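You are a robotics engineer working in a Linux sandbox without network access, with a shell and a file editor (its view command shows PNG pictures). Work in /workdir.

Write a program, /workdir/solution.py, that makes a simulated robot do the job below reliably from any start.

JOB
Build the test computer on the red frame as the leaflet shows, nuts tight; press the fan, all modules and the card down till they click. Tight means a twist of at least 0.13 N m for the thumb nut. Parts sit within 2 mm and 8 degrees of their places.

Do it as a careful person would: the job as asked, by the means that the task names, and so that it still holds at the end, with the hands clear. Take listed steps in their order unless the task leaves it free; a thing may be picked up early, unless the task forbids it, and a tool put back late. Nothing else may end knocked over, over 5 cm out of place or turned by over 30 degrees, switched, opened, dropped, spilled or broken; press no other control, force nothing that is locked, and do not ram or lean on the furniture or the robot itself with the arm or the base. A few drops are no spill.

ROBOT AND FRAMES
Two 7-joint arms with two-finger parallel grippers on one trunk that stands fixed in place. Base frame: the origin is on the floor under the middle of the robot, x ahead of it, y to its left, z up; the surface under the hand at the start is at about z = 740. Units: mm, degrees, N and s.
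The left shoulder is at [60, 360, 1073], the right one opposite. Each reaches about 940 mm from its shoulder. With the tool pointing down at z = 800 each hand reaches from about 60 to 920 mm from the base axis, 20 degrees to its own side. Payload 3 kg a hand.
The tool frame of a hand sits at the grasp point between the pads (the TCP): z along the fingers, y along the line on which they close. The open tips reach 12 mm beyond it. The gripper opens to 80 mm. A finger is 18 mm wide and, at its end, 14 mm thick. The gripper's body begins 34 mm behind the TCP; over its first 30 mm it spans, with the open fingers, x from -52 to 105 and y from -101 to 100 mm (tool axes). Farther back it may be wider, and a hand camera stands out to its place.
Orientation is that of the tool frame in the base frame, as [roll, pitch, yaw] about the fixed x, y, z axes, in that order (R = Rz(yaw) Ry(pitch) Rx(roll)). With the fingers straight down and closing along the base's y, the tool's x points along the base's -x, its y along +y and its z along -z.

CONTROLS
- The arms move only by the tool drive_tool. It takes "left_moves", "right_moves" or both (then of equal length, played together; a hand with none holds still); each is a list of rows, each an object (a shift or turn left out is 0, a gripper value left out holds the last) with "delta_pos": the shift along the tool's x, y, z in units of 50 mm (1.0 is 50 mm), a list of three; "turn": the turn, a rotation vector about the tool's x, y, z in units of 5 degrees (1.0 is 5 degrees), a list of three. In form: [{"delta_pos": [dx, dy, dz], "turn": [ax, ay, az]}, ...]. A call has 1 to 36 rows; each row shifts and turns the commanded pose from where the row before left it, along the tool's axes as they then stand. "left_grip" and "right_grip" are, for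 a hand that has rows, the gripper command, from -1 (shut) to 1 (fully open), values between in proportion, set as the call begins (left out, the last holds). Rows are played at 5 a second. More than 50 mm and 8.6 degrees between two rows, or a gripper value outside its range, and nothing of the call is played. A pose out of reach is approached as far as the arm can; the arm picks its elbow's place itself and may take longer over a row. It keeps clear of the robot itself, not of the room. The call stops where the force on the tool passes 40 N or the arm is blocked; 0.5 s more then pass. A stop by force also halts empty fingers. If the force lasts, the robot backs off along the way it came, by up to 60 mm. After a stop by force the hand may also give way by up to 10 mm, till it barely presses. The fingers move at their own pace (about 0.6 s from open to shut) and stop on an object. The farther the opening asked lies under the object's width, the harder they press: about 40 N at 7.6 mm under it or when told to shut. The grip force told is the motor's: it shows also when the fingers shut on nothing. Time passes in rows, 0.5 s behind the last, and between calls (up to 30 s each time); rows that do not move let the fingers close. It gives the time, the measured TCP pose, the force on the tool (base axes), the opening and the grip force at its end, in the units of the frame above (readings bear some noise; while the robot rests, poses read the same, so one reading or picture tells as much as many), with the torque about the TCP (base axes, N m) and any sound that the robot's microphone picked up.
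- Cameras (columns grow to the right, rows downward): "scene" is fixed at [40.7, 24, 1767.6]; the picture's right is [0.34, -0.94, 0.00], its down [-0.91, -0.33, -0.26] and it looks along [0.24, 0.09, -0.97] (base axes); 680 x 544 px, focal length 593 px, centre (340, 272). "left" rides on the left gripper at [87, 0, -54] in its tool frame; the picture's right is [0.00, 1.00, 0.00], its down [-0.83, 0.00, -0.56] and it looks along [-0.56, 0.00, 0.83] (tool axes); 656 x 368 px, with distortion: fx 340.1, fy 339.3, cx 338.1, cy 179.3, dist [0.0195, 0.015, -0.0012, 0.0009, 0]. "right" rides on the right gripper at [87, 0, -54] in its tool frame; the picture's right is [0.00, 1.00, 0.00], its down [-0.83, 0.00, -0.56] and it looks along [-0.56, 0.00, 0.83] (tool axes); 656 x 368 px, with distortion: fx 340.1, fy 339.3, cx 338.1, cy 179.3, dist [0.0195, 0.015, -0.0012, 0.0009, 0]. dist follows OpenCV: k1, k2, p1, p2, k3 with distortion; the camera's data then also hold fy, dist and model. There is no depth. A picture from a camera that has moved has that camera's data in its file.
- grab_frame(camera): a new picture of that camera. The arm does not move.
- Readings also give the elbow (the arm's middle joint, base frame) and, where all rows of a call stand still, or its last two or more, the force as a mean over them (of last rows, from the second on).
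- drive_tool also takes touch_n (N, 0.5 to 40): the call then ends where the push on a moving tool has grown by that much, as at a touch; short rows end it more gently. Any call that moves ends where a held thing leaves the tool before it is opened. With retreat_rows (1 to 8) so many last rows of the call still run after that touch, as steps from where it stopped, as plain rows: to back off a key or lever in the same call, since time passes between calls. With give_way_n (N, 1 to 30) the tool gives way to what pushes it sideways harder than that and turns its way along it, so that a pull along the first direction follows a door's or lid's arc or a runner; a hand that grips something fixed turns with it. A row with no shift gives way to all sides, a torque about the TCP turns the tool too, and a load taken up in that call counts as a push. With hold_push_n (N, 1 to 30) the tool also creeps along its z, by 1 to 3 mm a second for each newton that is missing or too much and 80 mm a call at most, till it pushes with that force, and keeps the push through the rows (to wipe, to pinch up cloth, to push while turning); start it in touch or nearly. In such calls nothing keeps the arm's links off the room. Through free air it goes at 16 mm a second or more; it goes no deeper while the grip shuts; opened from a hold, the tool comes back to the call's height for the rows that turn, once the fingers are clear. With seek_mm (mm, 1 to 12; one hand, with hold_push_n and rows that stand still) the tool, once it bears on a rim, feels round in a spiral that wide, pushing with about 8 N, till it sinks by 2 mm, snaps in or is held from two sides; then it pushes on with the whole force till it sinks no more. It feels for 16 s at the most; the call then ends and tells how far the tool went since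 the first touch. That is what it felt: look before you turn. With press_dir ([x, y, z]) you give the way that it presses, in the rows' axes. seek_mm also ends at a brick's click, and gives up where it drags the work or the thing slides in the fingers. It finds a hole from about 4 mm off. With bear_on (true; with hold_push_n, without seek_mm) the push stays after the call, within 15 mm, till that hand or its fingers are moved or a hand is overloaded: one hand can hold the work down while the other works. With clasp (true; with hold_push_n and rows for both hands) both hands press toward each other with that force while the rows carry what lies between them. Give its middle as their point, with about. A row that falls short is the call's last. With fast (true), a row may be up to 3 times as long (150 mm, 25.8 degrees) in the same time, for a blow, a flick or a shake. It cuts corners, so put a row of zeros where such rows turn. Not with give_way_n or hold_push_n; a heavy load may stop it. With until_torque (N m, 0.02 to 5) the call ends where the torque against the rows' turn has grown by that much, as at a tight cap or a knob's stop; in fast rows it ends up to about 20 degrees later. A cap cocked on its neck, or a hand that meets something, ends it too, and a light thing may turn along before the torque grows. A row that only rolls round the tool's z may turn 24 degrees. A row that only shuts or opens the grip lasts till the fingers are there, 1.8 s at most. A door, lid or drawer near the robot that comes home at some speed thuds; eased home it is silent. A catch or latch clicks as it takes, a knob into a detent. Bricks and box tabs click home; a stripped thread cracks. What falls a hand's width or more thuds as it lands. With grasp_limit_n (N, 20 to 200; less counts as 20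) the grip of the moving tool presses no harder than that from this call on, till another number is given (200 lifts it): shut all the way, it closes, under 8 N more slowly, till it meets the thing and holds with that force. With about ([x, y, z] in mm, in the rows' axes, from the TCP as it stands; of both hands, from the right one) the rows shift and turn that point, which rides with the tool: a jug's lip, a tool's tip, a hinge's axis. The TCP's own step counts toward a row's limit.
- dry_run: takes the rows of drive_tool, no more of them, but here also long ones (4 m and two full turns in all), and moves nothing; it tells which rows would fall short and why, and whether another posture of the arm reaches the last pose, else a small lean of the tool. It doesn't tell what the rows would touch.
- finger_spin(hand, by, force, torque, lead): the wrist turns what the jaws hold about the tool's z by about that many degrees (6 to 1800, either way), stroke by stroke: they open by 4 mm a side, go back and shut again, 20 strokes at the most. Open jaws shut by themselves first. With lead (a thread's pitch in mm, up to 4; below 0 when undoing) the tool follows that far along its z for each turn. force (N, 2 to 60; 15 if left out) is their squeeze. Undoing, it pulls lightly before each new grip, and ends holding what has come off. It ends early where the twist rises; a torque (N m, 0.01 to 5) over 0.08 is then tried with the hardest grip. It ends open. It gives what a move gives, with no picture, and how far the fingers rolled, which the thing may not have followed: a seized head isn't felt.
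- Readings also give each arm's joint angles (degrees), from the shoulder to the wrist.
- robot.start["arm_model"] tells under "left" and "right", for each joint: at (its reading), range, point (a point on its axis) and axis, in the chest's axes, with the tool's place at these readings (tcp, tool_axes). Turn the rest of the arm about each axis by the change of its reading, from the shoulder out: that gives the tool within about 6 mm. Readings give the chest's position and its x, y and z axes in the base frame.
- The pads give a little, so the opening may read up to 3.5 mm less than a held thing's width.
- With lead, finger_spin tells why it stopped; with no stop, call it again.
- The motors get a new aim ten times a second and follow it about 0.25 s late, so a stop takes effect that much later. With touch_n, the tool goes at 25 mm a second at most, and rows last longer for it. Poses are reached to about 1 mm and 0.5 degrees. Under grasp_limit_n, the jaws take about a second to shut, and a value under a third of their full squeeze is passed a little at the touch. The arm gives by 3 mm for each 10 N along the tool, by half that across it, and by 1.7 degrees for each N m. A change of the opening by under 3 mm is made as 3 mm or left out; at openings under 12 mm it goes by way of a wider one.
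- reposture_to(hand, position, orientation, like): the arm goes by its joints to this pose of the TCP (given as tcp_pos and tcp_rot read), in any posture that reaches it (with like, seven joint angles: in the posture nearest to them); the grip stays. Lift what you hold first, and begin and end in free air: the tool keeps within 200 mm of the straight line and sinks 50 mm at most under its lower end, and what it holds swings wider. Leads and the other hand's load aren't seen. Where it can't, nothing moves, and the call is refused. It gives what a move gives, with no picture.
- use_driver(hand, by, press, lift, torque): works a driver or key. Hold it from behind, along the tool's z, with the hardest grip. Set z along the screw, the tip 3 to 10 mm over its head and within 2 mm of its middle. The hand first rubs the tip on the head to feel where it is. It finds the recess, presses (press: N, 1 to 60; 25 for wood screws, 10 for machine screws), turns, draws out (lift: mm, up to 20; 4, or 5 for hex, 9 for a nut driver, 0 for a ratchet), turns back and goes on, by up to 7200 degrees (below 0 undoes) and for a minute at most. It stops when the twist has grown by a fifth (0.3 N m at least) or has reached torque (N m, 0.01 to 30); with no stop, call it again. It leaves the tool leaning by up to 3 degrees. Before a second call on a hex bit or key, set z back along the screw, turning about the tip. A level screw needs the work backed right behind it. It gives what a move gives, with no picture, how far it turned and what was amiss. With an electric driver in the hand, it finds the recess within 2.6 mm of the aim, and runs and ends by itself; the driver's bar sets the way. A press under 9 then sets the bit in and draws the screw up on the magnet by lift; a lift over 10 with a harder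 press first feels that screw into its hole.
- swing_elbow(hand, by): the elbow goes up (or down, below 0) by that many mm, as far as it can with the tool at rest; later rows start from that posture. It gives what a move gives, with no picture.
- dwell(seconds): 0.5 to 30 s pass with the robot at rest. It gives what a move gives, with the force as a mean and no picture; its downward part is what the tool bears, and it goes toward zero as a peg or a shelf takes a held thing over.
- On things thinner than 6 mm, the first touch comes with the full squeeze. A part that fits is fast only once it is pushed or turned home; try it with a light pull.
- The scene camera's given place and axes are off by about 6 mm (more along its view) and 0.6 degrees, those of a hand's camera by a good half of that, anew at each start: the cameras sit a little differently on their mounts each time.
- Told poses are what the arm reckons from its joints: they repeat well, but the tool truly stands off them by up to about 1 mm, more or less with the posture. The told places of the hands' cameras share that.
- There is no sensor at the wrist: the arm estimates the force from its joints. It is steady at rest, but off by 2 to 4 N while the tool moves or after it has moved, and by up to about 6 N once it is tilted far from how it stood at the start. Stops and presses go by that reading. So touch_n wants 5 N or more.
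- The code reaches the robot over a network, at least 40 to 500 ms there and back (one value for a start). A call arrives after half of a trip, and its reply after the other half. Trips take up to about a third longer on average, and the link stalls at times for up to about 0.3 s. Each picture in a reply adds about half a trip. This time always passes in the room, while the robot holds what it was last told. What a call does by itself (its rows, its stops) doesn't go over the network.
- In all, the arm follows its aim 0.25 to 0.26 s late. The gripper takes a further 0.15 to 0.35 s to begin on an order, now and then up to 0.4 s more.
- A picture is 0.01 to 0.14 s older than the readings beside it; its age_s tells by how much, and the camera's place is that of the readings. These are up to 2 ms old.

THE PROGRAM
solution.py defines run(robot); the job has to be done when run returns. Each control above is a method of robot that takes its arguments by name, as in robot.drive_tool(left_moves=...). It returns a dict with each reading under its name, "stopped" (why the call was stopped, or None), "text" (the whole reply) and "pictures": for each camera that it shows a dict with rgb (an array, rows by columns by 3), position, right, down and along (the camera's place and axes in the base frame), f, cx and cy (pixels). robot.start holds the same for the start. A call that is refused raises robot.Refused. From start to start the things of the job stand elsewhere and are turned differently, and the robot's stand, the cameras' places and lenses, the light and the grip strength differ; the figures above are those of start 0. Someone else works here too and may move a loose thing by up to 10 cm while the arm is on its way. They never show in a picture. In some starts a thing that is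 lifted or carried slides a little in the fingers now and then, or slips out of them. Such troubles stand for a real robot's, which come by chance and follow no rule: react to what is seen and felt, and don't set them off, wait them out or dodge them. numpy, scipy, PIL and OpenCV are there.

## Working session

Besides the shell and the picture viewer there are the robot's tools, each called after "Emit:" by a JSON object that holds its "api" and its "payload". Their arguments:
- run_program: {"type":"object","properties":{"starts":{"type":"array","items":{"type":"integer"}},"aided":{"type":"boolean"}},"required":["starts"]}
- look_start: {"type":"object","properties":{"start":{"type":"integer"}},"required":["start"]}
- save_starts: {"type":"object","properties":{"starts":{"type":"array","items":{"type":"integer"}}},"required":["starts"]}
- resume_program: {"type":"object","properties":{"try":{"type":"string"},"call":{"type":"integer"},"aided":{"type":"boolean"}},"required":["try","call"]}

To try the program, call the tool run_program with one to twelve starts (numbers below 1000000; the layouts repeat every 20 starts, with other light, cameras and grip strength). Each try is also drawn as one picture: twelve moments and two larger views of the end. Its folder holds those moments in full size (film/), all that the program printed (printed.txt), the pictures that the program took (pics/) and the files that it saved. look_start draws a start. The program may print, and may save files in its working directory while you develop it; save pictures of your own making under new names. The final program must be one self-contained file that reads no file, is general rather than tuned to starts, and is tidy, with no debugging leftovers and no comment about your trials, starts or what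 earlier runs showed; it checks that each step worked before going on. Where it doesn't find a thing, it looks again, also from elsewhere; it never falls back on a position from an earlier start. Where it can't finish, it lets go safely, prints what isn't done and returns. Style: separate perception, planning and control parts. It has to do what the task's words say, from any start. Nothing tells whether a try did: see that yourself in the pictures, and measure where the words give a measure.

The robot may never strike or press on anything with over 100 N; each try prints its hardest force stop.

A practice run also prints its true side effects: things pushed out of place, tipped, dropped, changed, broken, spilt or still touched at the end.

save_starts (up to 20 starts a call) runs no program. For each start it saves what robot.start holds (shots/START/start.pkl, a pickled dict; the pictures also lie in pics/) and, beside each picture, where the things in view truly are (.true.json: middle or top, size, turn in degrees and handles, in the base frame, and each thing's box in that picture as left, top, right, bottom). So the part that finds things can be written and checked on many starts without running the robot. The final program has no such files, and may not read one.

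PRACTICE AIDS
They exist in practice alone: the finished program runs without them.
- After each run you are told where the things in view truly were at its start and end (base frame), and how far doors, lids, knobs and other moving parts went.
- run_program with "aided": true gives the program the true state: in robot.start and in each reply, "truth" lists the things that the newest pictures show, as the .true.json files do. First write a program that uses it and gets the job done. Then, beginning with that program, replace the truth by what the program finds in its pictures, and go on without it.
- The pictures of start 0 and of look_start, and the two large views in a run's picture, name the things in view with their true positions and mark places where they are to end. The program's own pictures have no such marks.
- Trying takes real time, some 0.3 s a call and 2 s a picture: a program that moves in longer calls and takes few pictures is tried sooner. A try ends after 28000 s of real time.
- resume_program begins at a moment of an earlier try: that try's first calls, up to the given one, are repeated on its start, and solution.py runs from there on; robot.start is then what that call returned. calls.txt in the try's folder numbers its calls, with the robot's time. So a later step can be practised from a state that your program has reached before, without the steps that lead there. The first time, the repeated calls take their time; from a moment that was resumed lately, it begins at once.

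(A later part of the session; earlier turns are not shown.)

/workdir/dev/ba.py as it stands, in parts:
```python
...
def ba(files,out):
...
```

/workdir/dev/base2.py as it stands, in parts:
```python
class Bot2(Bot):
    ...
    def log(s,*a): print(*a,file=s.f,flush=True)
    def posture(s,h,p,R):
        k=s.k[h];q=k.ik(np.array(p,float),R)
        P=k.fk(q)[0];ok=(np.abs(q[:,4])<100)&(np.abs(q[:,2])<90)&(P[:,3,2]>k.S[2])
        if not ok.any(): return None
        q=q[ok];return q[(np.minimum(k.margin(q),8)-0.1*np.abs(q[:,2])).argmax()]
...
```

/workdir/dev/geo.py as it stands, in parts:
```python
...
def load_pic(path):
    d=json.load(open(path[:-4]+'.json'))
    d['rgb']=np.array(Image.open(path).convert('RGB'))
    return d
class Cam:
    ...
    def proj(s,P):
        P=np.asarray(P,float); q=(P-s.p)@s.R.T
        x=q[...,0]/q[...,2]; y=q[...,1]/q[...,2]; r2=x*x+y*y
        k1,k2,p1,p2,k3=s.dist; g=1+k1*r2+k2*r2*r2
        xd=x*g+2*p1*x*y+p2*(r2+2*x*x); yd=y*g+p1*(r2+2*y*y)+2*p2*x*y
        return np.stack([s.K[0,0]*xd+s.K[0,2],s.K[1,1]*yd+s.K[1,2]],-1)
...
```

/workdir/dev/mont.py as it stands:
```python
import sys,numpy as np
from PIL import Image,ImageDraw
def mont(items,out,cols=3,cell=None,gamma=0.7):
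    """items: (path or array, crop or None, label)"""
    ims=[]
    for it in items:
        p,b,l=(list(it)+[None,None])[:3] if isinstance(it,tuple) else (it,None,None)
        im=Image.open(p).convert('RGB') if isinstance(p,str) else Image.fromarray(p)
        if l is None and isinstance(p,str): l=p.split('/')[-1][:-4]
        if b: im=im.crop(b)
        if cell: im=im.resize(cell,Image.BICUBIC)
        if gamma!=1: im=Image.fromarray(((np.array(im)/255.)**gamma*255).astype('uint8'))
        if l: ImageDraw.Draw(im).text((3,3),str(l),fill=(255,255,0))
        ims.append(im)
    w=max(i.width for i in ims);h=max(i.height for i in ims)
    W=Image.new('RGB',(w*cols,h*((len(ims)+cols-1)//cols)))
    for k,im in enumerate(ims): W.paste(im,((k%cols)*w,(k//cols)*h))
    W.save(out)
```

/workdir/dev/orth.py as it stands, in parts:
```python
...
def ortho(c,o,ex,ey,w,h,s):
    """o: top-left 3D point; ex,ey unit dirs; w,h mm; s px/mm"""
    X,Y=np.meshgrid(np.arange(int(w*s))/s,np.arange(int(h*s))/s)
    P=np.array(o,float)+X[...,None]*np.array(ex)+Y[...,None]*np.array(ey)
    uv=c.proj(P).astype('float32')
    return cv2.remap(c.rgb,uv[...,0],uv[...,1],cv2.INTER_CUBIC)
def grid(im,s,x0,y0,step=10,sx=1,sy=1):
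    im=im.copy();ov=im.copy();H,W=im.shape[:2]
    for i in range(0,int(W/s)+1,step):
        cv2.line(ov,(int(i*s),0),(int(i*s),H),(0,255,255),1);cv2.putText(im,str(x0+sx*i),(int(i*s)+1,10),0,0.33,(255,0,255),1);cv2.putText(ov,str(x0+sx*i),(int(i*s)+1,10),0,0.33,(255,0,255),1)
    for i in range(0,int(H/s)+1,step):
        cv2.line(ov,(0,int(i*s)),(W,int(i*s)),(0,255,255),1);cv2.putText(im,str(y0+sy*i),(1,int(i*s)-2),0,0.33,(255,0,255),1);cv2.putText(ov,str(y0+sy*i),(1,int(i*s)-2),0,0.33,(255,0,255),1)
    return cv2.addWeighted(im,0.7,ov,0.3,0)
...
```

View /tmp/m1.png

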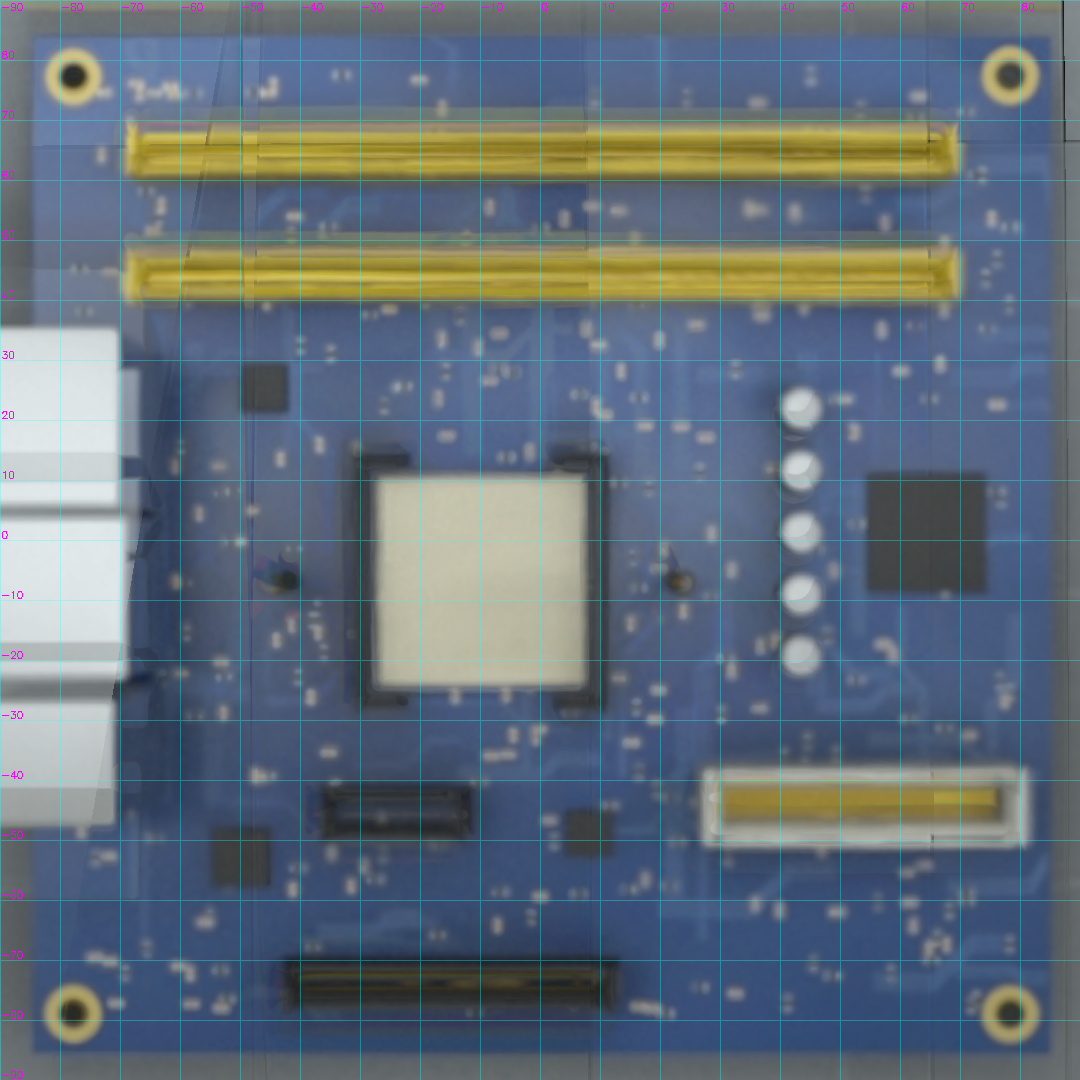

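```bash
cd /workdir && cat > /tmp/t.py <<'EOF'
import sys;sys.path.insert(0,'/workdir/dev')
from orth import *;from ba import *
C=pickle.load(open('/tmp/c6.pkl','rb'));D=pickle.load(open('/tmp/c15.pkl','rb'))
def crop(c,P,w,h,l):
    uv=c.proj(np.array(P,float));x,y=int(uv[0]),int(uv[1])
    return (np.array(Image.fromarray(c.rgb).rotate(180).crop((656-x-w//2,368-y-h//2,656-x+w//2,368-y+h//2))),None,l)
B=lambda u,v,z:[549+v,252-u,757+z]
R=lambda n:Cam(load_pic('runs/009_start6/pics/%s_right.png'%n))
L=[crop(C['069'],B(-10,-6,3),160,120,'socket'),crop(C['057'],B(-10,-6,3),160,120,'socket'),crop(C['069'],B(-20,-58,3),180,135,'cell+card slot'),crop(C['047'],B(53,-44,3),140,105,'power'),crop(C['065'],B(-55,55,3),120,90,'mem'),
crop(C['139'],[448,100,765],80,60,'stud'),crop(C['153'],[422,153,754],64,48,'spacer'),crop(C['160'],[381,168,754],96,72,'nut'),crop(R('178'),[322,-294,749],96,72,'lying nut'),crop(R('181'),[322,-294,749],96,72,'lying nut'),
crop(C['101'],[355,85,763],180,135,'sink'),crop(C['108'],[355,85,763],180,135,'sink'),crop(D['078'],[273,-138,768],140,105,'pow'),crop(D['081'],[273,-138,768],160,120,'pow'),crop(D['047'],[416,-225,758],80,60,'cell'),
crop(D['013'],[520,-80,770],100,75,'mem end'),crop(D['006'],[402,-80,770],100,75,'mem end'),crop(D['061'],[339,-125,774],200,150,'card'),crop(D['098'],[333,-214,755],160,120,'fan'),crop(R('175'),[441,-215,750],360,270,'over')]
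mont(L,'/tmp/m1.png',5,(400,300),gamma=0.7)
EOF
python3 /tmp/t.py; grep -o "('network card[^)]*)" -r runs/*/printed.txt runs/*/log.txt | head -3
```

```text
(no output)
```

View /tmp/m1.png

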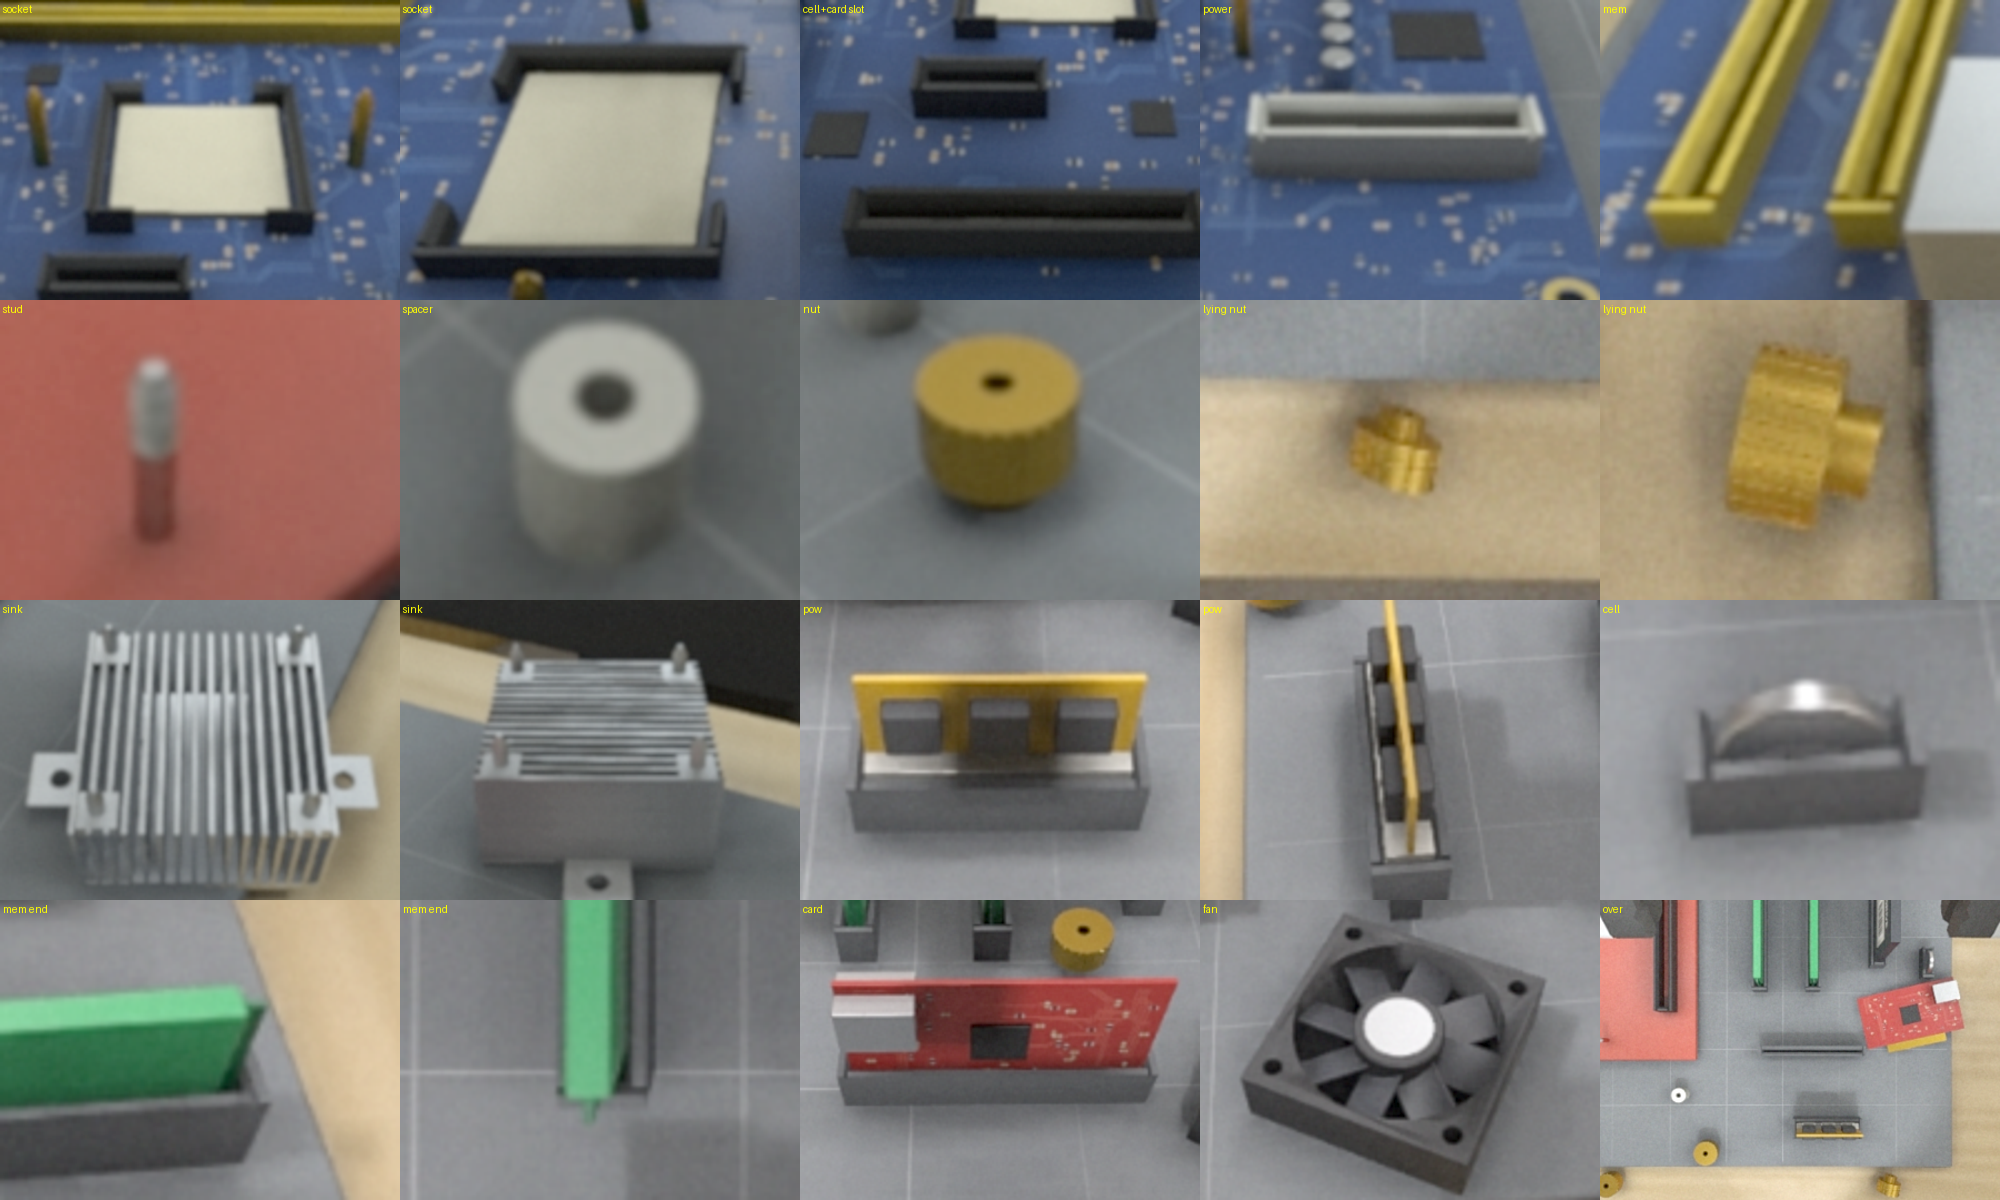

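```bash
cd /workdir
cat > /tmp/t.py <<'EOF'
import sys;sys.path.insert(0,'/workdir/dev')
from orth import *;from ba import *
import warnings;warnings.simplefilter('ignore')
C=pickle.load(open('/tmp/c6.pkl','rb'));D=pickle.load(open('/tmp/c15.pkl','rb'))
def orthos(C,keys,o,ex,ey,w,h,s):
    L=[]
    for k in keys:
        c=copy.copy(C[k]);c.rgb=c.rgb.astype('float32')+1;c.rgb[275:]=0;a=ortho(c,o,ex,ey,w,h,s);a[a<1]=np.nan;L.append(a)
    return np.nan_to_num(np.nanmedian(L,0)).clip(0,255).astype('uint8')
a=orthos(C,['117','121','125','128','132','136'],[526+110,0+140,753],[0,-1,0],[-1,0,0],280,220,3.5)
b=orthos(D,['006','023','040','057','074','091','108'],[426+130,100-120,760],[0,-1,0],[-1,0,0],240,320,2.4)
mont([grid(a,3.5,-140,110,10,1,-1),grid(b,2.4,120,130,20,1,-1)],'/tmp/m1.png',2,gamma=0.75)
EOF
python3 /tmp/t.py; python3 -c "
from PIL import Image
im=Image.open('/tmp/m1.png');im.crop((0,0,1560,770)).save('/tmp/m1.png')"
```

```text
(no output)
```

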